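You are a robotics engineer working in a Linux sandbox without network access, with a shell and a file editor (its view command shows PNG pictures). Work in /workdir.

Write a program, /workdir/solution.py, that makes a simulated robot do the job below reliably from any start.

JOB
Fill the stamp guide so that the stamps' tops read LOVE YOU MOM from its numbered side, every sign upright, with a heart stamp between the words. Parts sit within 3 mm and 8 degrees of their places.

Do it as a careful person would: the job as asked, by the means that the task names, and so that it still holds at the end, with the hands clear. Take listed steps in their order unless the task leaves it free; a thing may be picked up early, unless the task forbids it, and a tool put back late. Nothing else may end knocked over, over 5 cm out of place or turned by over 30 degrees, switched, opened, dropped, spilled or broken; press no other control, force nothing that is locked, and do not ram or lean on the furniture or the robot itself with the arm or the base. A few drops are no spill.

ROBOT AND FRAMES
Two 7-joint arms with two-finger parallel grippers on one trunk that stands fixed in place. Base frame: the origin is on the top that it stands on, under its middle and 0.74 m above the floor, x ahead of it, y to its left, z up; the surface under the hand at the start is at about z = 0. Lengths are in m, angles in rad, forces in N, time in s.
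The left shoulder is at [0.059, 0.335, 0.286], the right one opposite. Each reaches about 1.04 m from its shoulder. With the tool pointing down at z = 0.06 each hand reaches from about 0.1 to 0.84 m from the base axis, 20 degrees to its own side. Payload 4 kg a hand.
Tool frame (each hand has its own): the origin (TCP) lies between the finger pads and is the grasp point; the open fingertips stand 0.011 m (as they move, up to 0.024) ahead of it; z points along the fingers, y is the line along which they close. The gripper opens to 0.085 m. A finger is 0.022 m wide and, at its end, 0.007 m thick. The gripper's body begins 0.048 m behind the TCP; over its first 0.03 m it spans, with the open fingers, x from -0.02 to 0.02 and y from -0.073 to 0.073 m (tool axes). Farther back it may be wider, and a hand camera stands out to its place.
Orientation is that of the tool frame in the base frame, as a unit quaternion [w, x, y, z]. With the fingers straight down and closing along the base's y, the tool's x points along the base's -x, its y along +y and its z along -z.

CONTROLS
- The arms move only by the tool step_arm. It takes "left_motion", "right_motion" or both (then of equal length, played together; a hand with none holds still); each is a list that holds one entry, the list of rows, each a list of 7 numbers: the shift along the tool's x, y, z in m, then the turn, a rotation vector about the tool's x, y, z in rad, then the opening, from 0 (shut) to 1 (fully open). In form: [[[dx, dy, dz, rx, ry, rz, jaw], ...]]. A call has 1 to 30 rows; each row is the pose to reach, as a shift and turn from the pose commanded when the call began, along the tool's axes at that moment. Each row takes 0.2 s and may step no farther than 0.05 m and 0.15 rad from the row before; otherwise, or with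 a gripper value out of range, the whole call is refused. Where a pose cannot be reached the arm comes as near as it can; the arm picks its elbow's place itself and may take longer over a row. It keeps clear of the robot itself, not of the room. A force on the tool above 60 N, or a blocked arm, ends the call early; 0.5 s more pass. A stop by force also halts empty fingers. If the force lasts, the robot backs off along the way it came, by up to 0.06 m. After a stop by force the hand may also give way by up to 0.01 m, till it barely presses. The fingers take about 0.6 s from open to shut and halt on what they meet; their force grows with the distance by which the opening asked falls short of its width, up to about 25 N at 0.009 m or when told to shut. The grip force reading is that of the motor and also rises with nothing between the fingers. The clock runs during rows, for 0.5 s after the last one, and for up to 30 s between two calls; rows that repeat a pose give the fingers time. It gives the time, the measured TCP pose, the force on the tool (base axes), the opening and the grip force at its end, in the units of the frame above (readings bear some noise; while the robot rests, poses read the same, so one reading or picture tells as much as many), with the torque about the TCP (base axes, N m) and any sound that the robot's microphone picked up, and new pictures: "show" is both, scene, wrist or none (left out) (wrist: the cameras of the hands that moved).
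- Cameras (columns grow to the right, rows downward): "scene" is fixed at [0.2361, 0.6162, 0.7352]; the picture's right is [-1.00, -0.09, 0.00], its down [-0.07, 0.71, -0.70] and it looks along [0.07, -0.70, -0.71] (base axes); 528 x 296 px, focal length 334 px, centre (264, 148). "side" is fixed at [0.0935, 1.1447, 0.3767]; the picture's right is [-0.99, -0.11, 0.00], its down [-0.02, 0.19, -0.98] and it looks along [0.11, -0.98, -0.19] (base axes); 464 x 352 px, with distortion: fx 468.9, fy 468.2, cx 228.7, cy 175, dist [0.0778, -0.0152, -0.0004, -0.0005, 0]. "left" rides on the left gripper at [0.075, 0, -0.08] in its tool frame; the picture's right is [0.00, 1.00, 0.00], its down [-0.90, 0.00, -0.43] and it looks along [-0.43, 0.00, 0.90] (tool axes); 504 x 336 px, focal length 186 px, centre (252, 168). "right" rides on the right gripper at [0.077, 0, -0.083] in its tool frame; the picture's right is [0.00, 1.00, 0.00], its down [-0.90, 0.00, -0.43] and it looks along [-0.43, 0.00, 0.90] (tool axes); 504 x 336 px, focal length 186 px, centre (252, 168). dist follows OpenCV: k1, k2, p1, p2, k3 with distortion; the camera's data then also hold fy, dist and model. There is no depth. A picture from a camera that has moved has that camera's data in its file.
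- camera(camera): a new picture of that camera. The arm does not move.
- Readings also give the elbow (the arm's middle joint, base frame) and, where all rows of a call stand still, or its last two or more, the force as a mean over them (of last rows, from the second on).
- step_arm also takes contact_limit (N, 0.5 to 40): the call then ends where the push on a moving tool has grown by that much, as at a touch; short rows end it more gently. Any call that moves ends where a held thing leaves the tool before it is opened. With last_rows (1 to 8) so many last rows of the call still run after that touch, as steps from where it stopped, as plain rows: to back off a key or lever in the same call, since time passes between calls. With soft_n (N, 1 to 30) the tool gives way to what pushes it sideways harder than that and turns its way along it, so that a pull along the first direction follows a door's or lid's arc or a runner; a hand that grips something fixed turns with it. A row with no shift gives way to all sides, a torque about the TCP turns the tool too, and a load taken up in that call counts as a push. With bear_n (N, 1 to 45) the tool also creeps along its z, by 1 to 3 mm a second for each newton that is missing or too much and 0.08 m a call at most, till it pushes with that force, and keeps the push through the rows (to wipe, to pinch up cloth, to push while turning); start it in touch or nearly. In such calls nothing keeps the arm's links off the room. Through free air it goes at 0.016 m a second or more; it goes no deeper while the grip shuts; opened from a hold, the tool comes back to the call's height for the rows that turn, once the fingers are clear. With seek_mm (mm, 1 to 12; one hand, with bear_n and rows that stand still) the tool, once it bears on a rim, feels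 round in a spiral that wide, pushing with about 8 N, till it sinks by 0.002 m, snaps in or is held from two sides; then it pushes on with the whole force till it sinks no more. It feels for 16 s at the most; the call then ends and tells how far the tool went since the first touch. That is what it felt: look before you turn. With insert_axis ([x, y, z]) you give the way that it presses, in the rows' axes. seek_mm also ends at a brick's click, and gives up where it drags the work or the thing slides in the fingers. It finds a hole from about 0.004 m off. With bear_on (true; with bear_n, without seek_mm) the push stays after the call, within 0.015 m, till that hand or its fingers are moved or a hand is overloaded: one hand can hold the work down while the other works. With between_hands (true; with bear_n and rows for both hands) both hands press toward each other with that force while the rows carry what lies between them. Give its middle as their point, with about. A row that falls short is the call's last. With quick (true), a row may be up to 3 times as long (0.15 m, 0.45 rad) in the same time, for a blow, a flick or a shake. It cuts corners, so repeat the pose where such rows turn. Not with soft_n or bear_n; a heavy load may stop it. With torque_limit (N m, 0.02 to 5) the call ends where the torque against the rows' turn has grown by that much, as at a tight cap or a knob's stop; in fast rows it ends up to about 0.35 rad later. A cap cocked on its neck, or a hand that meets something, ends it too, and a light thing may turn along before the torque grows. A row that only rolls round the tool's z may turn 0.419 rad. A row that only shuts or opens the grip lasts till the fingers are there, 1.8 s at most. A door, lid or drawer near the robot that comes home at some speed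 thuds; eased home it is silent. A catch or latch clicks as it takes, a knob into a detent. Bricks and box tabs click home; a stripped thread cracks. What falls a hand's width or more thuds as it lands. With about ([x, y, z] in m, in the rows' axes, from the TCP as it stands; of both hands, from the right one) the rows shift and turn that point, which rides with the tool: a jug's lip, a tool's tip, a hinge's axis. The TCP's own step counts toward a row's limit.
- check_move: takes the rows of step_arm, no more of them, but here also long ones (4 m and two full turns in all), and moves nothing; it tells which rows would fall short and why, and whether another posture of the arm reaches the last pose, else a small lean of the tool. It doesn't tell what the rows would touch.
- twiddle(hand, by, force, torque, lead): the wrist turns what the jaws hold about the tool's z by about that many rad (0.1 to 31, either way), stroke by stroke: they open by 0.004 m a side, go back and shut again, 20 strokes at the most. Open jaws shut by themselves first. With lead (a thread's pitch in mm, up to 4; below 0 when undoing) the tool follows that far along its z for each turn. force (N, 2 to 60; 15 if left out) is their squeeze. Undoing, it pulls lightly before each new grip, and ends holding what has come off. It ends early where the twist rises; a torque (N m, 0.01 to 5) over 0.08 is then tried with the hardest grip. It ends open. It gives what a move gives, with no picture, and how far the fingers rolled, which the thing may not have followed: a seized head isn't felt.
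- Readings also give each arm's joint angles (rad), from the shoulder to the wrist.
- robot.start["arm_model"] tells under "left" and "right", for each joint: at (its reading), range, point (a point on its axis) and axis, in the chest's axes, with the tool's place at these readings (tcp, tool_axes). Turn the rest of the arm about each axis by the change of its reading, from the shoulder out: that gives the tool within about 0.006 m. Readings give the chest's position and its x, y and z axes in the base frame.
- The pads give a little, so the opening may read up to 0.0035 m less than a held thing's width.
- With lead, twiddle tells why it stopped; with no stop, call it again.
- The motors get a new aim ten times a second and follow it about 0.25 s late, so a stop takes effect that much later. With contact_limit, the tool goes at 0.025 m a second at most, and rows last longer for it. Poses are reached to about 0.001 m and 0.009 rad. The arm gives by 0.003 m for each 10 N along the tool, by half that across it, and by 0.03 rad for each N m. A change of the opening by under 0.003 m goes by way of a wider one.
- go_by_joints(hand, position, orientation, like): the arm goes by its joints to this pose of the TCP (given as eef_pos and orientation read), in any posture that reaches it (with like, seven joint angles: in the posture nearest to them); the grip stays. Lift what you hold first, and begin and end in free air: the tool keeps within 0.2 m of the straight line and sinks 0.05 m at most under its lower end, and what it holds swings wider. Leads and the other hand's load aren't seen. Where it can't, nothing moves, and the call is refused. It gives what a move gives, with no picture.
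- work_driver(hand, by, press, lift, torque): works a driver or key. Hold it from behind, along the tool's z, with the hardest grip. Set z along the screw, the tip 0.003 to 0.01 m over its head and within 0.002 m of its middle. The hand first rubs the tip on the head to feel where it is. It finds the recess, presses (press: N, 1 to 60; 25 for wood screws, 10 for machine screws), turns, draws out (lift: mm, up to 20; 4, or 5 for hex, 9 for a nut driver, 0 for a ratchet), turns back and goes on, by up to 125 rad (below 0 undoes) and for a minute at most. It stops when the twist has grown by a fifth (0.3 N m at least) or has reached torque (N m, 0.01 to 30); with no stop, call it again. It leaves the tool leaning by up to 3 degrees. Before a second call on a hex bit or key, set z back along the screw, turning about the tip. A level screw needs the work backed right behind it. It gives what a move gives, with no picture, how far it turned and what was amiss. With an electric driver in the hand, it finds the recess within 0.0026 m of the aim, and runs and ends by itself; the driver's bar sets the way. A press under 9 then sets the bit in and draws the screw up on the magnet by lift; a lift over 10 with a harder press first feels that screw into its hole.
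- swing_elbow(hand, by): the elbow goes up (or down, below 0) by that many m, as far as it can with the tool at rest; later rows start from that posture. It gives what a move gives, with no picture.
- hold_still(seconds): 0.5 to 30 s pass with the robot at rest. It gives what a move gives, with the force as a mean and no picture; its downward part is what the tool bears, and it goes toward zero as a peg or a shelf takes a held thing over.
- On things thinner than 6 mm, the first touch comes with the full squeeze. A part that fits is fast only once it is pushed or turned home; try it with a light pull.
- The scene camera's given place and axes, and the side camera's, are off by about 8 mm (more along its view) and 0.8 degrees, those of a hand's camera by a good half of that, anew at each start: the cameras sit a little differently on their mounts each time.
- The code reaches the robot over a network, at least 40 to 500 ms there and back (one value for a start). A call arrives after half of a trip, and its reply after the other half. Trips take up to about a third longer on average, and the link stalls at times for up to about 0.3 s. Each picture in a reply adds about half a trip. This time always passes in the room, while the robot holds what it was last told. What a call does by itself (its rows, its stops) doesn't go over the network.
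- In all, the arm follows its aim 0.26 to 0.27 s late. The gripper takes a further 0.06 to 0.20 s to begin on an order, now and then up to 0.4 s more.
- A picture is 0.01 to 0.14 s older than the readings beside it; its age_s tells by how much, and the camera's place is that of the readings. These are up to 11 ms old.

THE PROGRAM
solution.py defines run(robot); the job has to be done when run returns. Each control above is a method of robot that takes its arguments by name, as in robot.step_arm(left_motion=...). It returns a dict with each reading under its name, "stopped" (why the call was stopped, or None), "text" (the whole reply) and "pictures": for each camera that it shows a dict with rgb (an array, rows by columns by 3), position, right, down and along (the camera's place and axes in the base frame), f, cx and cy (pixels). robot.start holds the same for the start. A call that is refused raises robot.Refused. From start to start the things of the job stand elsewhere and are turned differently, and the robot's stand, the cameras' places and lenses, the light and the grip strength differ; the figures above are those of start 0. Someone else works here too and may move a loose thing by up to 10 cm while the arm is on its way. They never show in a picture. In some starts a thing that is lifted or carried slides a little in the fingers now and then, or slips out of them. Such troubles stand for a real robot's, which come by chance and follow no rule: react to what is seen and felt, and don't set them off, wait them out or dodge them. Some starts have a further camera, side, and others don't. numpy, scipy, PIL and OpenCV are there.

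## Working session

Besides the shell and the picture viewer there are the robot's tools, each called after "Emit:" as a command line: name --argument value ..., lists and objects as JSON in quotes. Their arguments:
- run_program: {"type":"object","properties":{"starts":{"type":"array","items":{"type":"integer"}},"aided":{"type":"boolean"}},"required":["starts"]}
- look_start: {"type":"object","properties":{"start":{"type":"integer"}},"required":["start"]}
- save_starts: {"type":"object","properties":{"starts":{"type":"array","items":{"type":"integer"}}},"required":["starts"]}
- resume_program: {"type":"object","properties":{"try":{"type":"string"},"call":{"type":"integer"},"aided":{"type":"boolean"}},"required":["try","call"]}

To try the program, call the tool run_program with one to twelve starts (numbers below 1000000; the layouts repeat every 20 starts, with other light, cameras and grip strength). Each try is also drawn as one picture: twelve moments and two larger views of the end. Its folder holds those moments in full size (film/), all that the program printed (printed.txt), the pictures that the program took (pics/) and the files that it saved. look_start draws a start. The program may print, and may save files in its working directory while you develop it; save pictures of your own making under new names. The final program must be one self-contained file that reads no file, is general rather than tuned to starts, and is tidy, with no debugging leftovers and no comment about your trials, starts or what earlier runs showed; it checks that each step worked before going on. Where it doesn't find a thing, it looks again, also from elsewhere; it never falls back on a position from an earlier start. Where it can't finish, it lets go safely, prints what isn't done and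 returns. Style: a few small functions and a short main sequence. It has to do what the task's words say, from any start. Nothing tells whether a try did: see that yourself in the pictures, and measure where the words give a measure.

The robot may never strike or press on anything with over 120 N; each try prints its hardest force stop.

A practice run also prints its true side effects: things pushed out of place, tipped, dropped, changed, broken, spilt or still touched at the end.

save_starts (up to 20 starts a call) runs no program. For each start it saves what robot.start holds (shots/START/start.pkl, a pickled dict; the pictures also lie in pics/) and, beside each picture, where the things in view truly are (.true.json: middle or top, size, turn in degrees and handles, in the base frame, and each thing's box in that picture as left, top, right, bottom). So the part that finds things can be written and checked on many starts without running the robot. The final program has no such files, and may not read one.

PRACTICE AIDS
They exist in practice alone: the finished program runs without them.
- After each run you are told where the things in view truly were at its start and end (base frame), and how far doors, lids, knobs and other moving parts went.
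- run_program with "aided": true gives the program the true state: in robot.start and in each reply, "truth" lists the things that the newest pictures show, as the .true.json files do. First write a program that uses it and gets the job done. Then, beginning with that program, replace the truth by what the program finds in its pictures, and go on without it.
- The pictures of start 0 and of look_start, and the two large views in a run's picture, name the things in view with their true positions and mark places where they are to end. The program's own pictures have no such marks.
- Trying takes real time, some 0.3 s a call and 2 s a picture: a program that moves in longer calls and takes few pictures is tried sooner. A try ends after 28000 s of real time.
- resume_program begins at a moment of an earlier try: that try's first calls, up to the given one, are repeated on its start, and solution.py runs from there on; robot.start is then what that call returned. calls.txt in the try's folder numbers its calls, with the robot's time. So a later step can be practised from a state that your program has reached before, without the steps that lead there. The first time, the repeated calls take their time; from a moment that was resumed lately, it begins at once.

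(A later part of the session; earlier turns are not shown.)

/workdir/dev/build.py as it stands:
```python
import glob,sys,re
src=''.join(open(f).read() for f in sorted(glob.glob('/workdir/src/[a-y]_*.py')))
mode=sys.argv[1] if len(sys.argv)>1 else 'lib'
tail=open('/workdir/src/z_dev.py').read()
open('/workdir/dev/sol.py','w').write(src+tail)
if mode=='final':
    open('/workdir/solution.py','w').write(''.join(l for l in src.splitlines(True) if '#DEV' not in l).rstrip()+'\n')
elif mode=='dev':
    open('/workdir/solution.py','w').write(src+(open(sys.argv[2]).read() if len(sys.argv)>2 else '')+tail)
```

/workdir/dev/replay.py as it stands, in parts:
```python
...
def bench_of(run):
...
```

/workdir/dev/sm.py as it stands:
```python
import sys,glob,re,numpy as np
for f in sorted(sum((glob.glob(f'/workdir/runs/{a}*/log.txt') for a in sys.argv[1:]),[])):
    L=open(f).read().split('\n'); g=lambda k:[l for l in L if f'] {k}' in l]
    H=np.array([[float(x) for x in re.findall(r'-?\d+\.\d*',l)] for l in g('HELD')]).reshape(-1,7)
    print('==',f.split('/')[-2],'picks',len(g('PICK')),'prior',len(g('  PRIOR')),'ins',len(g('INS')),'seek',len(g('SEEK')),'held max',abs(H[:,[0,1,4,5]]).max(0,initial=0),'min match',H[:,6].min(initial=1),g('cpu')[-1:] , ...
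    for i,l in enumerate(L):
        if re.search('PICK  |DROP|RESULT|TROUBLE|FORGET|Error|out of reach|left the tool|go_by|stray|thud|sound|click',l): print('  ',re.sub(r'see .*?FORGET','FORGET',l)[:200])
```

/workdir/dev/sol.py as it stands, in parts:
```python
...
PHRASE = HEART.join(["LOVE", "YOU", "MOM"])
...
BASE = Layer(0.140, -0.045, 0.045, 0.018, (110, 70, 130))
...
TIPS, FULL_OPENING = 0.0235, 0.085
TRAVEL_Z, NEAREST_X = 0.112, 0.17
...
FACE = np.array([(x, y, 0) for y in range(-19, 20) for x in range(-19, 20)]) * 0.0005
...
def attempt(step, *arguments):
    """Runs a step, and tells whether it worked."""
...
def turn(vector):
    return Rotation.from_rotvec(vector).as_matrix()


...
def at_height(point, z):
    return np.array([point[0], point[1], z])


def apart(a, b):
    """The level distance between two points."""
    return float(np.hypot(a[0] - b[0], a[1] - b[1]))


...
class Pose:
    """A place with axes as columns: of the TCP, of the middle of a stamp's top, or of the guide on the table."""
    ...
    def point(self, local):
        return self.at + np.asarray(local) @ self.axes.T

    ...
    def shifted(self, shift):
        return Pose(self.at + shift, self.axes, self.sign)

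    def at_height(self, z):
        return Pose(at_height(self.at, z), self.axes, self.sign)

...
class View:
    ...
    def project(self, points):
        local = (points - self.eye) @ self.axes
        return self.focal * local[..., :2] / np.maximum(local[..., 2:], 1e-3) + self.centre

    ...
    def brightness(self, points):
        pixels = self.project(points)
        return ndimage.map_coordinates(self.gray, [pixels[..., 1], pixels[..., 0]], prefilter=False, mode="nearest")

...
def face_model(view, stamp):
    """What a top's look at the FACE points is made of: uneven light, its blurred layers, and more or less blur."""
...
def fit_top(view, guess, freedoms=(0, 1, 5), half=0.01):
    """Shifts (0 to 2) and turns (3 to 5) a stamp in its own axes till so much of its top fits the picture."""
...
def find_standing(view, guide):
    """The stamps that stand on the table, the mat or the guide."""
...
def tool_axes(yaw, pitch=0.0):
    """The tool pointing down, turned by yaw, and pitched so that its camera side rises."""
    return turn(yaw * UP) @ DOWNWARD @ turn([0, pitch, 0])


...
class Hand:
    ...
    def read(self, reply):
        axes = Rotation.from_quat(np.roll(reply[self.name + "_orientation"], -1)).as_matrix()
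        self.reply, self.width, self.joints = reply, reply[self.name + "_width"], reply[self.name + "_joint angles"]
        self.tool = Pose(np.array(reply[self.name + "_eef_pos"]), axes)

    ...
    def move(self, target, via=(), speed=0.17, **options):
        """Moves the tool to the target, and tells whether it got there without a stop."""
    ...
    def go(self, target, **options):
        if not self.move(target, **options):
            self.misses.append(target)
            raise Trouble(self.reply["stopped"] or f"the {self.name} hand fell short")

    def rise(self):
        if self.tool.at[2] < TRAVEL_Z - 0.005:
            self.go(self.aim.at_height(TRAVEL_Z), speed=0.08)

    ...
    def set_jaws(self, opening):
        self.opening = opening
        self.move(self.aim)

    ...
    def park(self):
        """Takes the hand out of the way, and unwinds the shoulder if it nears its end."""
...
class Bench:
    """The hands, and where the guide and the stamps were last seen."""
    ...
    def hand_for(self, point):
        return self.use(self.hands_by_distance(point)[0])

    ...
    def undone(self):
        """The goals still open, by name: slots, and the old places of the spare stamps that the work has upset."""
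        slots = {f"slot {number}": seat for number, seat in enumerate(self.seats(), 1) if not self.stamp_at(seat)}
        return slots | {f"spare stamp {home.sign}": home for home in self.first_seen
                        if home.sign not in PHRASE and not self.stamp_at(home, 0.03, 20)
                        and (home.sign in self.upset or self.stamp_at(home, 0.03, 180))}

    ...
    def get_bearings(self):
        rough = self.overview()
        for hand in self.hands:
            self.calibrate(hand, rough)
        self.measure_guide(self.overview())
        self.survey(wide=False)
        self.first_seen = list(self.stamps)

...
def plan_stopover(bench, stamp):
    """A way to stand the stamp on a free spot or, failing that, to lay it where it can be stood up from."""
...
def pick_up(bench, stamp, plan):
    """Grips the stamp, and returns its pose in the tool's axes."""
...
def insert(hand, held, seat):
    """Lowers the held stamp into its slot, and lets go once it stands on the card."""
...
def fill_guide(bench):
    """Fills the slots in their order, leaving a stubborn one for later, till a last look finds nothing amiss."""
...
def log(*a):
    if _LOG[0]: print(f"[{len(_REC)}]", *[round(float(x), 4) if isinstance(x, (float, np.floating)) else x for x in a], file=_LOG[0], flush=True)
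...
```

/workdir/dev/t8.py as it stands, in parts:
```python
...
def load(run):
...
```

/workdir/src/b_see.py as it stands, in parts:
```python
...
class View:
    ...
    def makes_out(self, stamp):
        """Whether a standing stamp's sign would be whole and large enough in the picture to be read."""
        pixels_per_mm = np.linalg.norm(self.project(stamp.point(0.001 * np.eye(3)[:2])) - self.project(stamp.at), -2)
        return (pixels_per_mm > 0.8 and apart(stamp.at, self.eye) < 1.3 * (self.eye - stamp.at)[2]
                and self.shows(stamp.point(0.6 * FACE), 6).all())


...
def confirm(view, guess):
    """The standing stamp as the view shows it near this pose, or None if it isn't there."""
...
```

View /workdir/runs/016_start49/film.png

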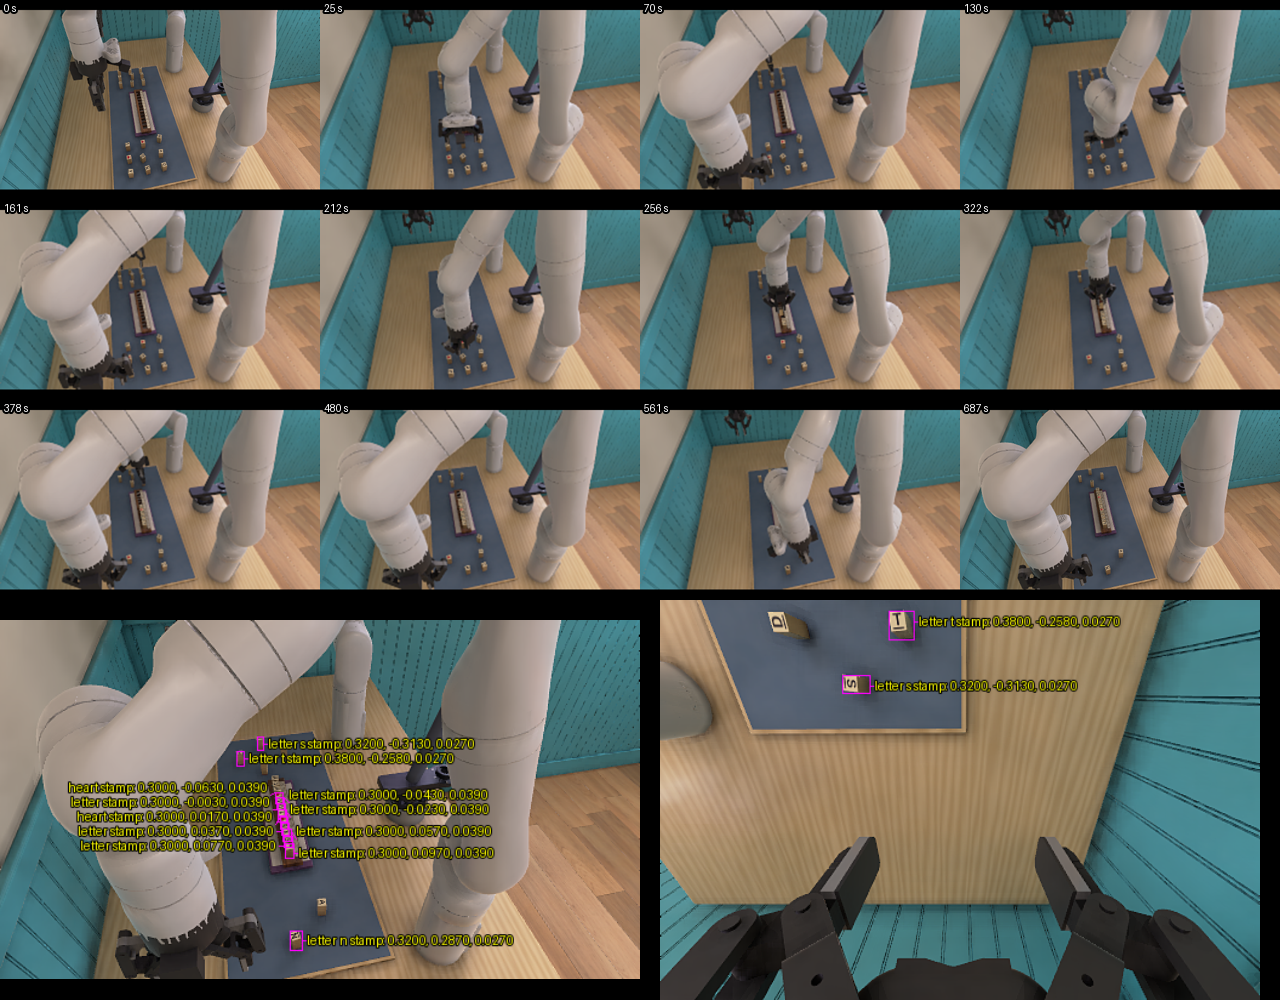

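```bash
cd /workdir && export OMP_NUM_THREADS=1 OPENBLAS_NUM_THREADS=1; cat > dev/t_forget.py <<'E'
import sys,numpy as np
sys.path.insert(0,'/workdir/dev'); import sol,replay
b=replay.bench_of('016_start47'); v=b.view(213)
ms=[]
for i in b.pics:
    if i>213: break
    if i<25: continue
    vv=b.view(i)
    if sol.apart(vv.eye,[.26,.277])>0.17: continue
    for s in sol.find_standing(vv,b.guide):
        if sol.apart(s.at,[.26,.277])<.01: print(i,s.sign,s.at.round(4),round(np.degrees(s.yaw),1),round(s.match,3)); ms.append(s)
g=ms[-1]
st=sol.fit_top(v,g); print('whole',st.match,st.at.round(4),np.degrees(st.yaw)); s2=sol.fit_top(v,st,half=sol.INK_HALF); print('ink',s2.match,s2.at.round(4))
print(np.linalg.norm(v.project(g.point(0.001*np.eye(3)[:2]))-v.project(g.at),-2), sol.apart(g.at,v.eye)/(v.eye-g.at)[2])
for half in (0.01,sol.INK_HALF):
    used=abs(sol.FACE).max(1)<half
    basis,mix=np.linalg.qr(sol.face_model(v,st)[used]); print(np.linalg.solve(mix,v.brightness(st.point(sol.FACE[used]))@basis)[-7:].round(1))
E
python3 dev/t_forget.py; grep -h FORGET runs/013_start27/log.txt runs/013_start28/log.txt runs/014*/log.txt runs/015*/log.txt | cut -c1-200; sed -n '300,400p' runs/016_start47/log.txt | grep -v ' mv ' | cut -c1-200
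```

```text
32 M [0.2596 0.2775 0.046 ] 6.2 0.966
34 M [0.2599 0.2771 0.046 ] 6.9 0.948
48 M [0.2602 0.2775 0.046 ] 6.8 0.975
114 M [0.26   0.2771 0.046 ] 6.0 0.977
whole 0.897953663484033 [0.2599 0.277  0.046 ] 5.802643449758085
ink 0.8968155398198867 [0.2597 0.2769 0.046 ]
0.8182719531146982 0.7084516057339953
[ 211.8   83.4   99.6  120.6   94.  -122.3   34. ]
[ 211.6  144.5   -7.1  104.9  122.  -120.2   19.1]
[241]   FORGET A [ 0.338  -0.0231  0.058 ] None
[187]   FORGET * [0.4021 0.1714 0.046 ] None
[241]   FORGET * [0.4021 0.1714 0.046 ] None
[256]   FORGET * [0.402  0.1712 0.046 ] None
[312]   FORGET * [0.402  0.1712 0.046 ] None
[352]   FORGET * [0.4021 0.1714 0.046 ] None
[407]   FORGET * [0.402  0.1714 0.046 ] None
[422]   FORGET * [0.4021 0.1712 0.046 ] None
[477]   FORGET * [0.402  0.1713 0.046 ] None
[486]   FORGET L [0.2746 0.3115 0.046 ] None
[487]   FORGET V [0.35   0.0572 0.058 ] None
[59]   FORGET * [0.3704 0.2271 0.046 ] None
[73]   FORGET L [0.3005 0.1964 0.058 ] None
[222] HELD [0.0171 0.0244 0.    ] [-0.  -1.5  1.4] 0.9763
[225]   ## step_arm stopped in row 2 (left hand): the force on the tool changed by as much as was asked; the commanded pose now lies on the row's line, as far along as the tool got []
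[225] INS [ 0.3494  0.3292 -0.4863]
[228]   see *100 R99 M97 O99NEW[ 0.3   -0.003  0.058]
[228] TROUBLE no loose stamp shows M
[232] guide [0.3002 0.0872 0.    ] -90.2084 len 0.4 res 0.08
[234]   see A98 N99 M96NEW[0.26  0.278 0.046]
[236]   see V98 O99 L97 M96
[238]   see *100 *99 E98 O99 U99 V98 Y98 L98 O98
[240]   see *99 *99 U99 Y97 M97 O99 O99
[243]   see M99 O99 D98 R98
[245]   see T96 R98 S94 D97
[245] survey 18 TRSDMO**UYOEVLOMAN
[246] PICK M [0.2601 0.2772 0.046 ] 6.5659 left open 0.03 lean [-0.02  0.17  0.   -3.03] goal [0.3509 0.277  0.046 ]
[249]   see L98 O98 A98 M95 N100
[255]   ## step_arm stopped in row 2 (left hand): the force on the tool changed by as much as was asked; the commanded pose now lies on the row's line, as far along as the tool got []
[259]   see *100 V99 L98 M98NEW[0.35  0.277 0.046] E98 O99 A98 N99
[259] PICK M [0.3502 0.2768 0.046 ] -23.5734 left open 0.03 lean [ 0.   -0.    0.    2.73] goal [ 0.2998 -0.0228  0.058 ]
[262]   see M96 O98
[267] HELD [-0.8592  0.1856  0.    ] [ 0.  -3.7 -0.4] 0.9754
[270]   ## step_arm stopped in row 2 (left hand): the force on the tool changed by as much as was asked; the commanded pose now lies on the row's line, as far along as the tool got []
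[270] INS [ 0.0999 -0.0774 -0.9043]
[273]   see R98 M96NEW[ 0.3   -0.022  0.058] O98 M94
[277] guide [0.3003 0.0871 0.    ] -90.2084 len 0.16 res 0.1
[279]   see A98 N98
[281]   see L97 V99 O98
[283]   see *99 V98 *99 E98 Y98 O99 U99 L97 O98
[285]   see *100 M98 *100 O98 U99 M97 O97 Y98
[288]   see M98 R97 M98 O98 D99
```

```bash
cd /workdir && export OMP_NUM_THREADS=1 OPENBLAS_NUM_THREADS=1; grep -n -A16 "def note" src/d_bench.py; grep -n -A6 "def makes_out" src/b_see.py; cat dev/ed.py
```

```text
53:    def note(self, view, expected=()):
54-        """Takes over the standing stamps that a view shows, and forgets those that it should show but doesn't."""
55-        found = find_standing(view, self.guide)
56-        log("  see", " ".join(f"{s.sign}{s.match * 100:.0f}" + ("" if any(apart(o.at, s.at) < .003 and o.sign == s.sign for o in self.stamps) else f"NEW{s.at.round(3)}") for s in found))  #DEV
57-        for old in [*expected, *self.stamps]:
58-            if all(apart(old.at, new.at) > 0.012 for new in found):
59-                stamp = confirm(view, old) if old.upright and view.makes_out(old) else old
60-                if stamp is not old: log("  PRIOR" if stamp else "  FORGET", old.sign, old.at, stamp and stamp.match)  #DEV
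61-                found += [stamp] if stamp else []
62-        self.stamps = found
63-        return view
64-
65-    def overview(self):
66-        """The rough pose of the guide, from a look from high up."""
67-        for x, y in ((0.3, 0.03), (0.4, 0.2), (0.4, -0.2), (0.45, 0.0)):
68-            hand = self.hand_for([x, y])
69-            guide = spot_guide(hand.look_from(np.array([x, y, 0.4]), 0.3 * hand.side, 0.3))
49:    def makes_out(self, stamp):
50-        """Whether a standing stamp's sign would be whole and large enough in the picture to be read."""
51-        pixels_per_mm = np.linalg.norm(self.project(stamp.point(0.001 * np.eye(3)[:2])) - self.project(stamp.at), -2)
52-        return (pixels_per_mm > 0.8 and apart(stamp.at, self.eye) < 1.3 * (self.eye - stamp.at)[2]
53-                and self.shows(stamp.point(0.6 * FACE), 6).all())
54-
55-
def sub(f,a,b):
    f='/workdir/src/'+f; s=open(f).read(); assert s.count(a)==1,(f,a,s.count(a)); open(f,'w').write(s.replace(a,b))
```

```bash
cd /workdir && export OMP_NUM_THREADS=1 OPENBLAS_NUM_THREADS=1; rm -rf src_bak2; cp -r src src_bak2; cat > /tmp/e.py <<'E'
import sys; sys.path.insert(0,'/workdir/dev'); from ed import sub
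sub('b_see.py','''    def makes_out(self, stamp):
        """Whether a standing stamp's sign would be whole and large enough in the picture to be read."""
''','''    def makes_out(self, stamp, least=0.8):
        """Whether the stamp stands, and its sign would be whole and large enough in the picture to be read."""
''')
sub('b_see.py','''        return (pixels_per_mm > 0.8 and apart(stamp.at, self.eye) < 1.3 * (self.eye - stamp.at)[2]
''','''        return (stamp.upright and pixels_per_mm > least and apart(stamp.at, self.eye) < 1.3 * (self.eye - stamp.at)[2]
''')
sub('d_bench.py','''and forgets those that it should show but doesn't."""''','''and forgets those that it plainly lacks."""''')
sub('d_bench.py','''                stamp = confirm(view, old) if old.upright and view.makes_out(old) else old
                if stamp is not old: log("  PRIOR" if stamp else "  FORGET", old.sign, old.at, stamp and stamp.match)  #DEV
                found += [stamp] if stamp else []
''','''                seen = view.makes_out(old) and confirm(view, old)
                if view.makes_out(old): log("  PRIOR" if seen else "  FORGET" if view.makes_out(old, 0.9) else "  FORGET-not", old.sign, old.at, seen and seen.match)  #DEV
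                if seen or not view.makes_out(old, least=0.9):
                    found.append(seen or old)
''')
E
python3 /tmp/e.py; python3 dev/build.py dev
```

```text
(no output)
```

```bash
cd /workdir && export OMP_NUM_THREADS=1 OPENBLAS_NUM_THREADS=1; cat > dev/t_ppm.py <<'E'
import sys,re,glob,numpy as np
sys.path.insert(0,'/workdir/dev'); import sol,replay
for f in sorted(glob.glob('/workdir/runs/01[56]*/log.txt')):
    run=f.split('/')[-2]; b=replay.bench_of(run); L=open(f).read().split('\n'); out=[]; started=False
    for l in L:
        started|='PICK' in l
        m=re.match(r'\[(\d+)\]\s+see .*?(.)\d+NEW\[(.*?)\]',l)
        if m and started:
            v=b.view(int(m[1])); g=sol.Pose(np.array([float(x) for x in m[3].split()]),np.eye(3))
            out.append(round(float(np.linalg.norm(v.project(g.point(0.001*np.eye(3)[:2]))-v.project(g.at),-2)),2))
    print(run,v.focal,out)
E
python3 dev/t_ppm.py; python3 - <<'E'
import glob,pickle
fs=[]
for f in glob.glob('/workdir/shots/*/start.pkl'):
    s=pickle.load(open(f,'rb')); fs+=[s['pictures'][n]['f'] for n in('left','right')]
print(len(fs),min(fs),max(fs))
E
```

```text
015_start40 185.6 [1.01, 1.01, 1.02, 1.04, 1.02, 1.04, 1.28, 1.03, 1.29, 1.0, 1.01, 1.0, 1.31, 1.01, 1.01]
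015_start41 185.6 [1.06, 1.42, 1.29, 1.11, 1.06, 1.11, 1.06, 1.1, 1.09, 1.39, 1.12, 1.06, 1.12, 1.41, 1.07, 1.43, 1.06]
015_start42 185.6 [1.04, 1.03, 1.04, 1.04, 1.04, 1.03, 1.02, 1.0, 1.05, 0.99, 1.03, 1.06]
015_start43 185.6 [1.04, 1.04, 1.04, 1.09, 1.04, 1.09, 1.09, 1.05, 1.04, 1.09, 1.04, 1.04]
015_start6 185.6 [1.05, 1.11, 1.06, 1.09, 1.06, 1.05, 1.05, 1.05, 1.17, 1.06, 1.05, 1.02, 1.05, 1.05]
016_start44 185.6 [0.99, 0.99, 1.02, 1.08, 0.99, 1.07, 1.07, 1.11, 1.08, 1.0, 1.01, 1.01, 1.02]
016_start45 185.6 [1.07, 1.04, 1.06, 1.04, 1.06, 1.04, 1.04, 1.03, 1.06, 1.04, 1.06, 1.52, 1.05, 1.12]
016_start46 185.6 [0.96, 0.96, 0.96, 1.01, 0.96, 1.0, 1.01, 0.97, 0.97, 0.98, 0.95, 0.95]
016_start47 185.6 [0.99, 1.0, 0.99, 0.97, 0.98, 1.01, 1.01, 1.01, 1.02, 1.01, 1.28, 0.99, 1.11, 1.27, 0.99]
016_start48 185.6 [1.01, 1.01, 1.01, 1.09, 1.08, 1.01, 1.09, 1.08, 1.39, 1.12, 1.09, 1.02, 1.07, 1.29, 1.01, 1.32, 1.01]
016_start49 185.6 [0.97, 1.0, 0.97, 1.05, 0.96, 1.05, 1.33, 1.05, 1.33, 1.01, 0.97, 1.06, 1.27, 0.97, 0.98]
20 185.6 185.6
```

```bash
cd /workdir && sed -i 's/least=0\.9)/least=0.88)/; s/makes_out(old, 0\.9)/makes_out(old, 0.88)/' src/d_bench.py && grep -n "0.88" src/d_bench.py; cat dev/x_drop.py; cat src/z_dev.py; cat shots/0/pics/*scene.true.json 2>/dev/null | head -c 2500; ls shots shots/0 shots/0/pics
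```

```text
60:                if view.makes_out(old): log("  PRIOR" if seen else "  FORGET" if view.makes_out(old, 0.88) else "  FORGET-not", old.sign, old.at, seen and seen.match)  #DEV
61:                if seen or not view.makes_out(old, least=0.88):

CALL_CAP = 900
def _truth(bench):
    pass
def run(robot):
    bench = Bench(robot)
    bench.get_bearings()
    rng = np.random.default_rng(int(robot.start["left_eef_pos"][0] * 1e4) + SEED)
    for k in range(DROPS):
        try:
            cands = [s for s in bench.stamps if s.at[0] > 0.3 and s.sign in PHRASE and abs(s.at[2] - .046) < .002]
            if k < FILL:
                pass
            stamp = cands[rng.integers(len(cands))]
            goal = bench.seats()[int(rng.integers(12))]
            plan = best_plan(bench, stamp, [goal], side_grips(stamp, QUARTERS[::2], [0]))
            if not plan: continue
            held = pick_up(bench, stamp, plan); hand = plan.hand
            hand.rise()
            p = stamp.at + rng.uniform(0.1, 1.0) * (goal.at - stamp.at) + [rng.uniform(-.02, .06), 0, 0]
            hand.go(Pose(at_height(p, TRAVEL_Z), hand.aim.axes @ turn([0, rng.uniform(0.1, 0.6), 0])))
            log("DROP", stamp.sign, p)
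            hand.set_jaws(0.05)
        except Trouble as t:
            log("TROUBLE", t)
        take_stock(bench)
        spares = lambda: [g for n, g in bench.undone().items() if "spare" in n]
        log("RESULT", len(bench.stamps), dict(bench.missing()), [(s.sign, s.at.round(3)) for s in bench.stamps if abs(s.at[2] - .046) > .002], [s.sign for s in spares()])
        for attempt in range(4):
            try:
                if spares(): bring(bench, spares()[0])
            except Trouble as t:
                log("TROUBLE", t)
        if bench.missing(): break
SEED, DROPS, FILL = 0, 5, 0

import pickle, traceback, time
np.set_printoptions(precision=4, suppress=True, linewidth=200)
_LOG, _REC = [None], []
def log(*a):
    if _LOG[0]: print(f"[{len(_REC)}]", *[round(float(x), 4) if isinstance(x, (float, np.floating)) else x for x in a], file=_LOG[0], flush=True)
class _Rec:
    def __init__(s, r): s._r = r; s.start = r.start; s.Refused = r.Refused
    def __getattr__(s, n):
        def f(**k):
            if len(_REC) > globals().get("CALL_CAP", 900): raise RuntimeError("call cap")
            r = getattr(s._r, n)(**k); _REC.append((n, k, r))
            extra = [l for l in r["text"].split("\n") if not l.startswith(("left_", "right_", "clock", "chest", "left joints", "right joints", "every row", "taken"))]
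            if extra or r["stopped"]: log("  ##", n, r["stopped"], [e for e in extra if not e.startswith("stopped")])
            return r
        return f
_run = globals().get("run")
def run(robot):
    _LOG[0] = open("log.txt", "w"); t0 = time.process_time()
    try: _run(_Rec(robot))
    except Exception: log(traceback.format_exc()); print(traceback.format_exc()[-300:])
    log("cpu", time.process_time() - t0)
    pickle.dump((robot.start, _REC), open("rec.pkl", "wb"))
{"time_s": 0.0, "things": [{"name": "letter stamp", "centre": [0.38, 0.177, 0.027], "size": [0.016, 0.016, 0.038], "yaw": 90.0, "tilt": 0, "foot_top_z": [0.008, 0.046], "box": [218, 210, 226, 224]}, {"name": "letter stamp", "centre": [0.26, -0.203, 0.027], "size": [0.016, 0.016, 0.038], "yaw": -87.0, "tilt": 0, "foot_top_z": [0.008, 0.046], "box": [277, 112, 282, 124]}, {"name": "letter stamp", "centre": [0.38, 0.287, 0.027], "size": [0.016, 0.016, 0.038], "yaw": 83.0, "tilt": 0, "foot_top_z": [0.008, 0.046], "box": [208, 252, 219, 267]}, {"name": "letter stamp", "centre": [0.38, -0.203, 0.027], "size": [0.016, 0.016, 0.038], "yaw": -84.0, "tilt": 0, "foot_top_z": [0.008, 0.046], "box": [239, 110, 245, 122]}, {"name": "heart stamp", "centre": [0.32, 0.177, 0.027], "size": [0.016, 0.016, 0.038], "yaw": -90.0, "tilt": 0, "foot_top_z": [0.008, 0.046], "box": [243, 211, 250, 225]}, {"name": "letter stamp", "centre": [0.38, -0.313, 0.027], "size": [0.016, 0.016, 0.038], "yaw": -174.0, "tilt": 0, "foot_top_z": [0.008, 0.046], "box": [244, 90, 249, 102]}, {"name": "letter stamp", "centre": [0.246, 0.29, 0.027], "size": [0.016, 0.016, 0.038], "yaw": 100.0, "tilt": 0, "foot_top_z": [0.008, 0.046], "box": [270, 258, 278, 272]}, {"name": "letter stamp", "centre": [0.26, -0.313, 0.027], "size": [0.016, 0.016, 0.038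], "yaw": -6.0, "tilt": 0, "foot_top_z": [0.008, 0.046], "box": [278, 92, 284, 102]}, {"name": "heart stamp", "centre": [0.38, 0.232, 0.027], "size": [0.016, 0.016, 0.038], "yaw": -90.0, "tilt": 0, "foot_top_z": [0.008, 0.046], "box": [213, 230, 223, 244]}, {"name": "letter stamp", "centre": [0.32, -0.258, 0.027], "size": [0.016, 0.016, 0.038], "yaw": -3.0, "tilt": 0, "foot_top_z": [0.008, 0.046], "box": [260, 101, 265, 112]}, {"name": "letter stamp", "centre": [0.32, 0.232, 0.027], "size": [0.016, 0.016, 0.038], "yaw": 85.0, "tilt": 0, "foot_top_z": [0.008, 0.046], "box": [239, 231, 248, 246]}, {"name": "letter stamp", "centre": [0.26, 0.177, 0.027], "size": [0.016, 0.016, 0.038], "yaw": 6.0, "tilt": 0, "foot_top_z": [0.008, 0.046], "box": [268, 213, 275, 227]}, {"name": "letter t stamp", "centre": [0.38, -0.258, 0.027], "size": [0.016, 0.016, 0.038], "yaw": 3.0, "tilt": 0, "foot_top_z": [0.008, 0.046], "box": [242, 100, 247, 112]}, {"name": "letter r stamp", "centre": [0.32, -0.203, 0.027], "size": [0.016, 0.016, 0.038], "yaw": 172.0, "tilt": 0, "foot_top_z": [0.008, 0.046], "box": [258, 111, 264, 123]}, {"name": "letter n stamp", "centre": [0.32, 0.287, 0shots:
0
1
2
3
4
5
6
7
8
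9

shots/0:
pics
start.pkl

shots/0/pics:
000_left.json
000_left.png
000_left.true.json
000_right.json
000_right.png
000_right.true.json
000_scene.json
000_scene.png
000_scene.true.json
000_side.json
000_side.png
000_side.true.json
```

```bash
cd /workdir && cat > dev/x_rare.py <<'E'

CALL_CAP = 900
def run(robot):
    bench = Bench(robot)
    bench.get_bearings()
    rng = np.random.default_rng(int(robot.start["left_eef_pos"][0] * 1e4))
    for hand in bench.hands:
        hand.park()
    for hand in bench.hands:
        before = list(hand.joints); hand.joints = [2.0] + before[1:]; hand.park()
        log("RESULT go_by", before, hand.joints, hand.tool.at)
    for name in ("slot 1", "slot 2"):
        attempt(bring, bench, bench.undone()[name])
    cands = [s for s in bench.stamps if s.at[0] > 0.3 and s.sign not in PHRASE]
    stamp = cands[rng.integers(len(cands))]
    plan = plan_stopover(bench, stamp)
    pick_up(bench, stamp, plan); hand = plan.hand; hand.rise()
    hand.go(Pose(at_height(plan.goal.at, 0.08), hand.aim.axes @ turn([0, 0.5, 0])), via=[at_height(plan.goal.at, TRAVEL_Z)])
    log("DROP", stamp.sign, stamp.at); hand.set_jaws(0.05); hand.rise()
    p = bench.guide.point([-0.08, BASE.low - 0.03, 0.011 + TIPS])
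    hand = bench.hand_for(p)
    attempt(hand.travel, Pose(p, tool_axes(hand.side * np.pi / 2)), 0.0)
    hand.move(hand.aim.shifted(bench.guide.axes[:, 1] * 0.03), contact_limit=12)
    log("RESULT push", hand.tool.at - p, hand.reply["stopped"])
    hand.move(hand.aim.shifted(-bench.guide.axes[:, 1] * 0.01)); hand.rise()
    fill_guide(bench)
    attempt(clear_hands, bench)
    log("RESULT", list(bench.undone()))
E
python3 dev/build.py dev dev/x_rare.py
```

```text
(no output)
```

Emit:
run_program --starts '[61,62,63]' --aided true

```text
start 61: the program ran to its end; ended at 1699 s after 570 calls; force stops 0; side effects: none; picture: runs/017_start61/film.png
truly, at the start (base frame, m): letter stamp middle [0.38, 0.277, 0.027], turned 90.0 degrees; letter stamp middle [0.26, -0.103, 0.027], turned -87.0 degrees; letter stamp middle [0.38, 0.387, 0.027], turned 83.0 degrees; letter stamp middle [0.38, -0.103, 0.027], turned -84.0 degrees; heart stamp middle [0.32, 0.277, 0.027], turned -90.0 degrees; letter stamp middle [0.38, -0.213, 0.027], turned -174.0 degrees; letter stamp middle [0.267, 0.379, 0.027], turned -93.0 degrees; letter stamp middle [0.273, -0.231, 0.027], turned -98.0 degrees; heart stamp middle [0.391, 0.322, 0.027], turned 64.0 degrees; letter stamp middle [0.32, -0.158, 0.027], turned -3.0 degrees; letter stamp middle [0.302, 0.324, 0.027], turned 128.0 degrees; letter stamp middle [0.26, 0.277, 0.027], turned 6.0 degrees; letter t stamp middle [0.38, -0.158, 0.027], turned 3.0 degrees; letter n stamp middle [0.32, 0.387, 0.027], turned -82.0 degrees; letter r stamp middle [0.32, -0.103, 0.027], turned 172.0 degrees; letter a stamp middle [0.26, 0.332, 0.027], turned 83.0 degrees
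truly, at the end (base frame, m): letter stamp middle [0.303, 0.197, 0.039], turned -90.0 degrees; letter stamp middle [0.302, 0.077, 0.039], turned -91.0 degrees; letter stamp middle [0.302, 0.157, 0.039], turned -90.0 degrees; letter stamp middle [0.302, 0.137, 0.039], turned -90.0 degrees; heart stamp middle [0.302, 0.117, 0.039], turned -91.0 degrees; letter stamp middle [0.302, 0.098, 0.039], turned -90.0 degrees; letter stamp middle [0.301, -0.003, 0.039], turned -90.0 degrees; letter stamp middle [0.301, 0.057, 0.039], turned -91.0 degrees; heart stamp middle [0.301, 0.037, 0.039], turned -91.0 degrees; letter stamp middle [0.301, 0.017, 0.039], turned -91.0 degrees; letter stamp middle [0.302, 0.177, 0.039], turned -91.0 degrees; letter stamp middle [0.3, -0.022, 0.039], turned -90.0 degrees; letter n stamp middle [0.32, 0.387, 0.027], turned -82.0 degrees; letter a stamp middle [0.26, 0.332, 0.027], turned 83.0 degrees; letter s stamp middle [0.32, -0.213, 0.027], turned -97.0 degrees; letter t stamp middle [0.379, -0.159, 0.027], turned 4.0 degrees
A step did not work: the stamp has slid in the fingers
A step did not work: no loose stamp shows L
A step did not work: the stamp has slid in the fingers
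A step did not work: stopped in row 2 (left hand): the held thing left the tool; the commanded pose is now the measured one
A step did not work: stopped in row 2 (left hand): the held thing left the tool; the commanded pose is now the measured one

start 62: the program ran to its end; ended at 1046 s after 374 calls; force stops 0; side effects: none; picture: runs/017_start62/film.png
truly, at the start (base frame, m): letter stamp middle [0.43, 0.227, 0.027], turned 90.0 degrees; letter stamp middle [0.31, -0.153, 0.027], turned -87.0 degrees; letter stamp middle [0.43, 0.337, 0.027], turned 83.0 degrees; letter stamp middle [0.43, -0.153, 0.027], turned -84.0 degrees; heart stamp middle [0.378, 0.241, 0.027], turned -50.0 degrees; letter stamp middle [0.43, -0.263, 0.027], turned -174.0 degrees; letter stamp middle [0.31, 0.337, 0.027], turned 100.0 degrees; letter stamp middle [0.31, -0.263, 0.027], turned -6.0 degrees; heart stamp middle [0.43, 0.282, 0.027], turned -90.0 degrees; letter stamp middle [0.37, -0.208, 0.027], turned -3.0 degrees; letter stamp middle [0.37, 0.282, 0.027], turned 85.0 degrees; letter stamp middle [0.298, 0.238, 0.027], turned -177.0 degrees; letter r stamp middle [0.37, -0.153, 0.027], turned 172.0 degrees; letter t stamp middle [0.43, -0.208, 0.027], turned 3.0 degrees; letter n stamp middle [0.37, 0.337, 0.027], turned -82.0 degrees; letter a stamp middle [0.31, 0.282, 0.027], turned 83.0 degrees
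truly, at the end (base frame, m): letter stamp middle [0.352, 0.147, 0.039], turned -91.0 degrees; letter stamp middle [0.351, 0.027, 0.039], turned -91.0 degrees; letter stamp middle [0.352, 0.107, 0.039], turned -91.0 degrees; letter stamp middle [0.352, 0.087, 0.039], turned -90.0 degrees; heart stamp middle [0.351, 0.067, 0.039], turned -91.0 degrees; letter stamp middle [0.351, 0.047, 0.039], turned -90.0 degrees; letter stamp middle [0.35, -0.053, 0.039], turned -90.0 degrees; letter stamp middle [0.352, 0.007, 0.039], turned -90.0 degrees; heart stamp middle [0.351, -0.013, 0.039], turned -90.0 degrees; letter stamp middle [0.351, -0.033, 0.039], turned -90.0 degrees; letter stamp middle [0.352, 0.127, 0.039], turned -91.0 degrees; letter stamp middle [0.35, -0.073, 0.039], turned -90.0 degrees; letter n stamp middle [0.37, 0.337, 0.027], turned -82.0 degrees; letter s stamp middle [0.37, -0.263, 0.027], turned -97.0 degrees; letter a stamp middle [0.31, 0.282, 0.027], turned 83.0 degrees; letter t stamp middle [0.43, -0.208, 0.027], turned 3.0 degrees

start 63: the program ran to its end; ended at 1374 s after 492 calls; force stops 0; side effects: none; picture: runs/017_start63/film.png
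truly, at the start (base frame, m): letter stamp middle [0.43, 0.177, 0.027], turned 90.0 degrees; letter stamp middle [0.31, -0.203, 0.027], turned -87.0 degrees; letter stamp middle [0.43, 0.287, 0.027], turned 83.0 degrees; letter stamp middle [0.43, -0.203, 0.027], turned -84.0 degrees; heart stamp middle [0.37, 0.177, 0.027], turned -90.0 degrees; letter stamp middle [0.43, -0.313, 0.027], turned -174.0 degrees; letter stamp middle [0.31, 0.287, 0.027], turned 100.0 degrees; letter stamp middle [0.31, -0.313, 0.027], turned -6.0 degrees; heart stamp middle [0.425, 0.248, 0.027], turned -116.0 degrees; letter stamp middle [0.357, -0.275, 0.027], turned -50.0 degrees; letter stamp middle [0.37, 0.232, 0.027], turned 85.0 degrees; letter stamp middle [0.292, 0.195, 0.027], turned -118.0 degrees; letter t stamp middle [0.43, -0.258, 0.027], turned 3.0 degrees; letter r stamp middle [0.37, -0.203, 0.027], turned 172.0 degrees; letter s stamp middle [0.37, -0.313, 0.027], turned -97.0 degrees; letter d stamp middle [0.31, -0.258, 0.027], turned 89.0 degrees
truly, at the end (base frame, m): letter stamp middle [0.354, 0.097, 0.039], turned -91.0 degrees; letter stamp middle [0.352, -0.023, 0.039], turned -91.0 degrees; letter stamp middle [0.354, 0.057, 0.039], turned -91.0 degrees; letter stamp middle [0.353, 0.037, 0.039], turned -91.0 degrees; heart stamp middle [0.353, 0.017, 0.039], turned -91.0 degrees; letter stamp middle [0.353, -0.003, 0.039], turned -91.0 degrees; letter stamp middle [0.351, -0.103, 0.039], turned -91.0 degrees; letter stamp middle [0.352, -0.043, 0.039], turned -91.0 degrees; heart stamp middle [0.352, -0.063, 0.039], turned -91.0 degrees; letter stamp middle [0.352, -0.083, 0.039], turned -91.0 degrees; letter stamp middle [0.354, 0.077, 0.039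], turned -91.0 degrees; letter stamp middle [0.351, -0.123, 0.039], turned -91.0 degrees; letter s stamp middle [0.37, -0.313, 0.027], turned -97.0 degrees; letter n stamp middle [0.371, 0.287, 0.027], turned -83.0 degrees; letter t stamp middle [0.43, -0.258, 0.027], turned 3.0 degrees; pink t-shirt middle [0.326, 0.527, 0.032], its own corners (two of the hem, then the upper outer ends) [[0.24, 0.512, 0.002], [0.318, 0.531, 0.001], [0.374, 0.428, 0.001], [0.269, 0.6, 0.001]], the middle of its top edge [0.415, 0.499, 0.002], 20% lying open
A step did not work: a stamp is no longer where it was
A step did not work: stopped in row 3 (left hand): the force on the tool changed by as much as was asked; the commanded pose now lies on the row's line, as far along as the tool got
A step did not work: stopped in row 10 (right hand): the held thing left the tool; the commanded pose is now the measured one
```

```bash
cd /workdir && python3 dev/sm.py 017; grep -h "\] guide" runs/017_start6[13]/log.txt | cut -c1-100
```

```text
== 017_start61 picks 24 prior 2 ins 12 seek 0 held max [ 1.7186  1.4106 21.8    10.    ] min match 0.0 ['[570] cpu 521.7942'] [569] survey 18 DTSRMOM*Y*UOLVEOAN
   [45] RESULT go_by [0.208, 0.269, 0.508, 1.792, -0.147, 1.119, 1.923] [-0.154, 0.258, 0.038, 1.787, -0.01, 1.101, 1.768] [0.4399 0.3996 0.2395]
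   [46] RESULT go_by [0.005, 0.257, 0.244, 1.792, -0.068, 1.103, 1.833] [-0.155, 0.255, 0.038, 1.791, -0.009, 1.098, 1.768] [ 0.4397 -0.4002  0.2401]
   [56] TROUBLE the stamp has slid in the fingers
   [77] DROP T [ 0.3795 -0.158   0.046 ]
   [83] RESULT push [ 0.0189 -0.0078  0.0002] stopped in row 2 (left hand): the force on the tool changed by as much as was asked; the commanded pose now lies on the row's line, as far along as the tool 
   [85] TROUBLE no loose stamp shows L
   [102] stray [0.255  0.4616 0.022 ] 0.1077
   [102] stray [ 0.3774 -0.1495  0.022 ] 0.8728
   [114] fit_stray flat [ 0.3772 -0.1488  0.016   3.1502  1.5708  0.    ] -1417.7768 free [ 0.3776 -0.1493  0.0182  6.2869  1.5653 -0.246 ] -1497.3373 0.923 red 0.229
   [114] PICK  [ 0.3582 -0.1489  0.016 ] -179.5085 right open 0.03 lean [ 0.   -0.    0.   -3.13] goal [ 0.3908 -0.0373  0.016 ]
   [143] stray [ 0.3981 -0.054   0.022 ] 0.8276
   [155] fit_stray flat [ 0.4    -0.0552  0.016   2.1005  1.5708  0.    ] -1482.0159 free [ 0.3999 -0.0553  0.0174  2.1119  1.5446  0.0176] -1515.9125 0.8949 red 0.2302
   [155] PICK  [ 0.3904 -0.0388  0.016 ] 120.347 right open 0.03 lean [-0.75 -0.44  0.    2.1 ] goal [ 0.3903 -0.0339  0.046 ]
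   [185] stray [0.2567 0.4632 0.022 ] 0.1146
   [185] stray [ 0.4104 -0.2742  0.022 ] 0.0013
   [194]   FORGET L [0.3625 0.317  0.046 ] None
   [215] stray [0.3043 0.1787 0.022 ] 0.5859
   [228] fit_stray flat [0.301  0.1938 0.016  3.129  1.5708 0.    ] -11.3951 free [0.3009 0.1829 0.0407 1.5673 1.635  0.2516] -1757.9591 0.8955 red -0.183
   [228] PICK  [0.3008 0.164  0.0419] 88.8562 left open 0.02 lean [ 0.64  0.2  -0.    1.47] goal [0.3922 0.166  0.046 ]
   [440] TROUBLE the stamp has slid in the fingers
   [484]   ## step_arm stopped in row 2 (left hand): the held thing left the tool; the commanded pose is now the measured one []
   [484] TROUBLE stopped in row 2 (left hand): the held thing left the tool; the commanded pose is now the measured one
   [523]   ## step_arm stopped in row 2 (left hand): the held thing left the tool; the commanded pose is now the measured one []
   [523] TROUBLE stopped in row 2 (left hand): the held thing left the tool; the commanded pose is now the measured one
   [570] RESULT []
== 017_start62 picks 16 prior 1 ins 12 seek 1 held max [0.9153 0.3702 2.8    2.1   ] min match 0.9539 ['[374] cpu 306.1864'] [373] survey 18 TRDSMO*M*OYUEOVLAN
   [43] RESULT go_by [0.099, 0.262, 0.363, 1.796, -0.103, 1.105, 1.871] [-0.155, 0.257, 0.038, 1.789, -0.01, 1.098, 1.768] [0.4398 0.3999 0.2398]
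   [44] RESULT go_by [0.04, 0.26, 0.288, 1.787, -0.084, 1.11, 1.847] [-0.161, 0.258, 0.031, 1.785, -0.01, 1.101, 1.768] [ 0.4401 -0.3999  0.2401]
   [84] DROP R [ 0.3699 -0.1528  0.046 ]
   [90] RESULT push [ 0.0206  0.0001 -0.0006] stopped in row 2 (left hand): the force on the tool changed by as much as was asked; the commanded pose now lies on the row's line, as far along as the tool 
   [126] stray [ 0.3648 -0.1493  0.022 ] 0.9361
   [138] fit_stray flat [ 0.365  -0.1524  0.016   2.9526  1.5708  0.    ] -1539.0671 free [ 0.3647 -0.1533  0.0189  3.0004  1.5909  0.3019] -1616.4972 0.9271 red 0.1983
   [138] PICK  [ 0.3464 -0.1488  0.016 ] 169.1739 right open 0.03 lean [ 0.   -0.    0.    2.95] goal [ 0.2514 -0.0418  0.016 ]
   [167] stray [ 0.2534 -0.0225  0.022 ] 0.918
   [179] fit_stray flat [ 0.2513 -0.0218  0.016   1.5612  1.5708  0.    ] -1618.9324 free [ 0.2519 -0.0221  0.0182  4.7234  1.5672  0.1534] -1648.1466 0.938 red -0.182
   [180] PICK  [ 0.2512 -0.0408  0.016 ] 89.448 left open 0.03 lean [ 0.7  -0.01  0.    1.56] goal [ 0.2513 -0.0425  0.046 ]
   [374] RESULT []
== 017_start63 picks 20 prior 0 ins 12 seek 0 held max [1.3349 0.337  4.7    1.5   ] min match 0.9575 ['[492] cpu 415.9226'] [491] survey 18 TDRSMO**MOYUEOLVNA
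   [43] RESULT go_by [0.166, 0.262, 0.452, 1.796, -0.129, 1.115, 1.897] [-0.155, 0.257, 0.037, 1.789, -0.01, 1.096, 1.765] [0.4401 0.3996 0.2396]
   [44] RESULT go_by [-0.335, 0.271, -0.188, 1.775, 0.054, 1.105, 1.7] [-0.164, 0.257, 0.03, 1.785, -0.01, 1.101, 1.77] [ 0.4403 -0.4     0.2402]
   [83] DROP N [0.3697 0.2871 0.046 ]
   [88] RESULT push [0.0191 0.0007 0.0006] stopped in row 2 (left hand): the force on the tool changed by as much as was asked; the commanded pose now lies on the row's line, as far along as the tool got
   [94]   FORGET V [0.4298 0.2871 0.046 ] None
   [94] TROUBLE a stamp is no longer where it was
   [114] stray [0.4343 0.2658 0.022 ] 0.899
   [127] fit_stray flat [0.4448 0.2755 0.016  0.8772 1.5708 0.    ] -1741.6283 free [0.4435 0.2748 0.0217 3.9384 1.6418 0.8004] -1824.9088 0.9019 red 0.0527
   [127] PICK  [0.4569 0.2901 0.016 ] 50.2592 left open 0.03 lean [-0.54  0.45  0.   -2.26] goal [0.3662 0.2566 0.046 ]
   [131] TROUBLE stopped in row 3 (left hand): the force on the tool changed by as much as was asked; the commanded pose now lies on the row's line, as far along as the tool got
   [151] stray [0.434  0.2642 0.022 ] 0.8903
   [164] fit_stray flat [0.4443 0.2755 0.016  0.8899 1.5708 0.    ] -1651.3819 free [0.4446 0.2752 0.0226 3.9552 1.5526 0.8263] -1731.1099 0.8619 red 0.0483
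   [164] PICK  [0.4563 0.2903 0.016 ] 50.9894 left open 0.03 lean [-0.54  0.44  0.   -2.25] goal [0.3757 0.2368 0.046 ]
   [196] stray [0.4302 0.2641 0.022 ] 0.8484
   [209] fit_stray flat [0.427  0.2666 0.016  3.0136 1.5708 0.    ] -1543.0071 free [0.4267 0.2662 0.0168 2.9899 1.5922 0.0325] -1536.0815 0.9323 red 0.2306
   [209] PICK  [0.4082 0.269  0.016 ] 172.6665 left open 0.052 lean [ 0.  -0.   0.  -1.7] goal [0.4161 0.3128 0.016 ]
   [240] stray [0.4044 0.2922 0.022 ] 0.8171
   [253] fit_stray flat [0.4054 0.2954 0.016  1.0563 1.5708 0.    ] -1886.7416 free [ 0.4054  0.2952  0.0169  4.1883  1.5444 -0.0359] -1906.6369 0.9401 red 0.2728
   [253] PICK  [0.4147 0.3119 0.016 ] 60.5238 left open 0.03 lean [-0.76  0.43  0.    1.06] goal [0.4065 0.2962 0.046 ]
   [397]   ## step_arm stopped in row 10 (right hand): the held thing left the tool; the commanded pose is now the measured one []
   [397] TROUBLE stopped in row 10 (right hand): the held thing left the tool; the commanded pose is now the measured one
   [492] RESULT []
[30] guide [0.3004 0.0868 0.    ] -90.0213 len 0.52 res 0.1
[89] guide [0.3016 0.0872 0.    ] -90.5222 len 0.56 res 0.0843
[130] guide [0.3015 0.087  0.    ] -90.5659 len 0.4 res 0.04
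[172] guide [0.3015 0.0868 0.    ] -90.4932 len 0.4 res 0.06
[245] guide [0.3016 0.087  0.    ] -90.5575 len 0.6 res 0.1
[448] guide [0.3015 0.087  0.    ] -90.544 len 0.64 res 0.08
[488] guide [0.3014 0.0867 0.    ] -90.5844 len 0.44 res 0.06
[527] guide [0.3015 0.0867 0.    ] -90.6101 len 0.72 res 0.06
[556] guide [0.3013 0.0867 0.    ] -90.5651 len 0.44 res 0.06
[28] guide [ 0.3503 -0.0129  0.    ] -90.0079 len 0.24 res 0.0703
[100] guide [ 0.3529 -0.0133  0.    ] -90.6954 len 0.04 res 0.08
[137] guide [ 0.353  -0.0129  0.    ] -90.6238 len 0.4 res 0.08
[182] guide [ 0.3527 -0.013   0.    ] -90.7166 len 0.34 res 0.06
[226] guide [ 0.3529 -0.0133  0.    ] -90.6593 len 0.2 res 0.1
[271] guide [ 0.3527 -0.0132  0.    ] -90.6855 len 0.16 res 0.08
[401] guide [ 0.3527 -0.0131  0.    ] -90.6457 len 0.42 res 0.12
[477] guide [ 0.3529 -0.013   0.    ] -90.7518 len 0.5 res 0.04
```

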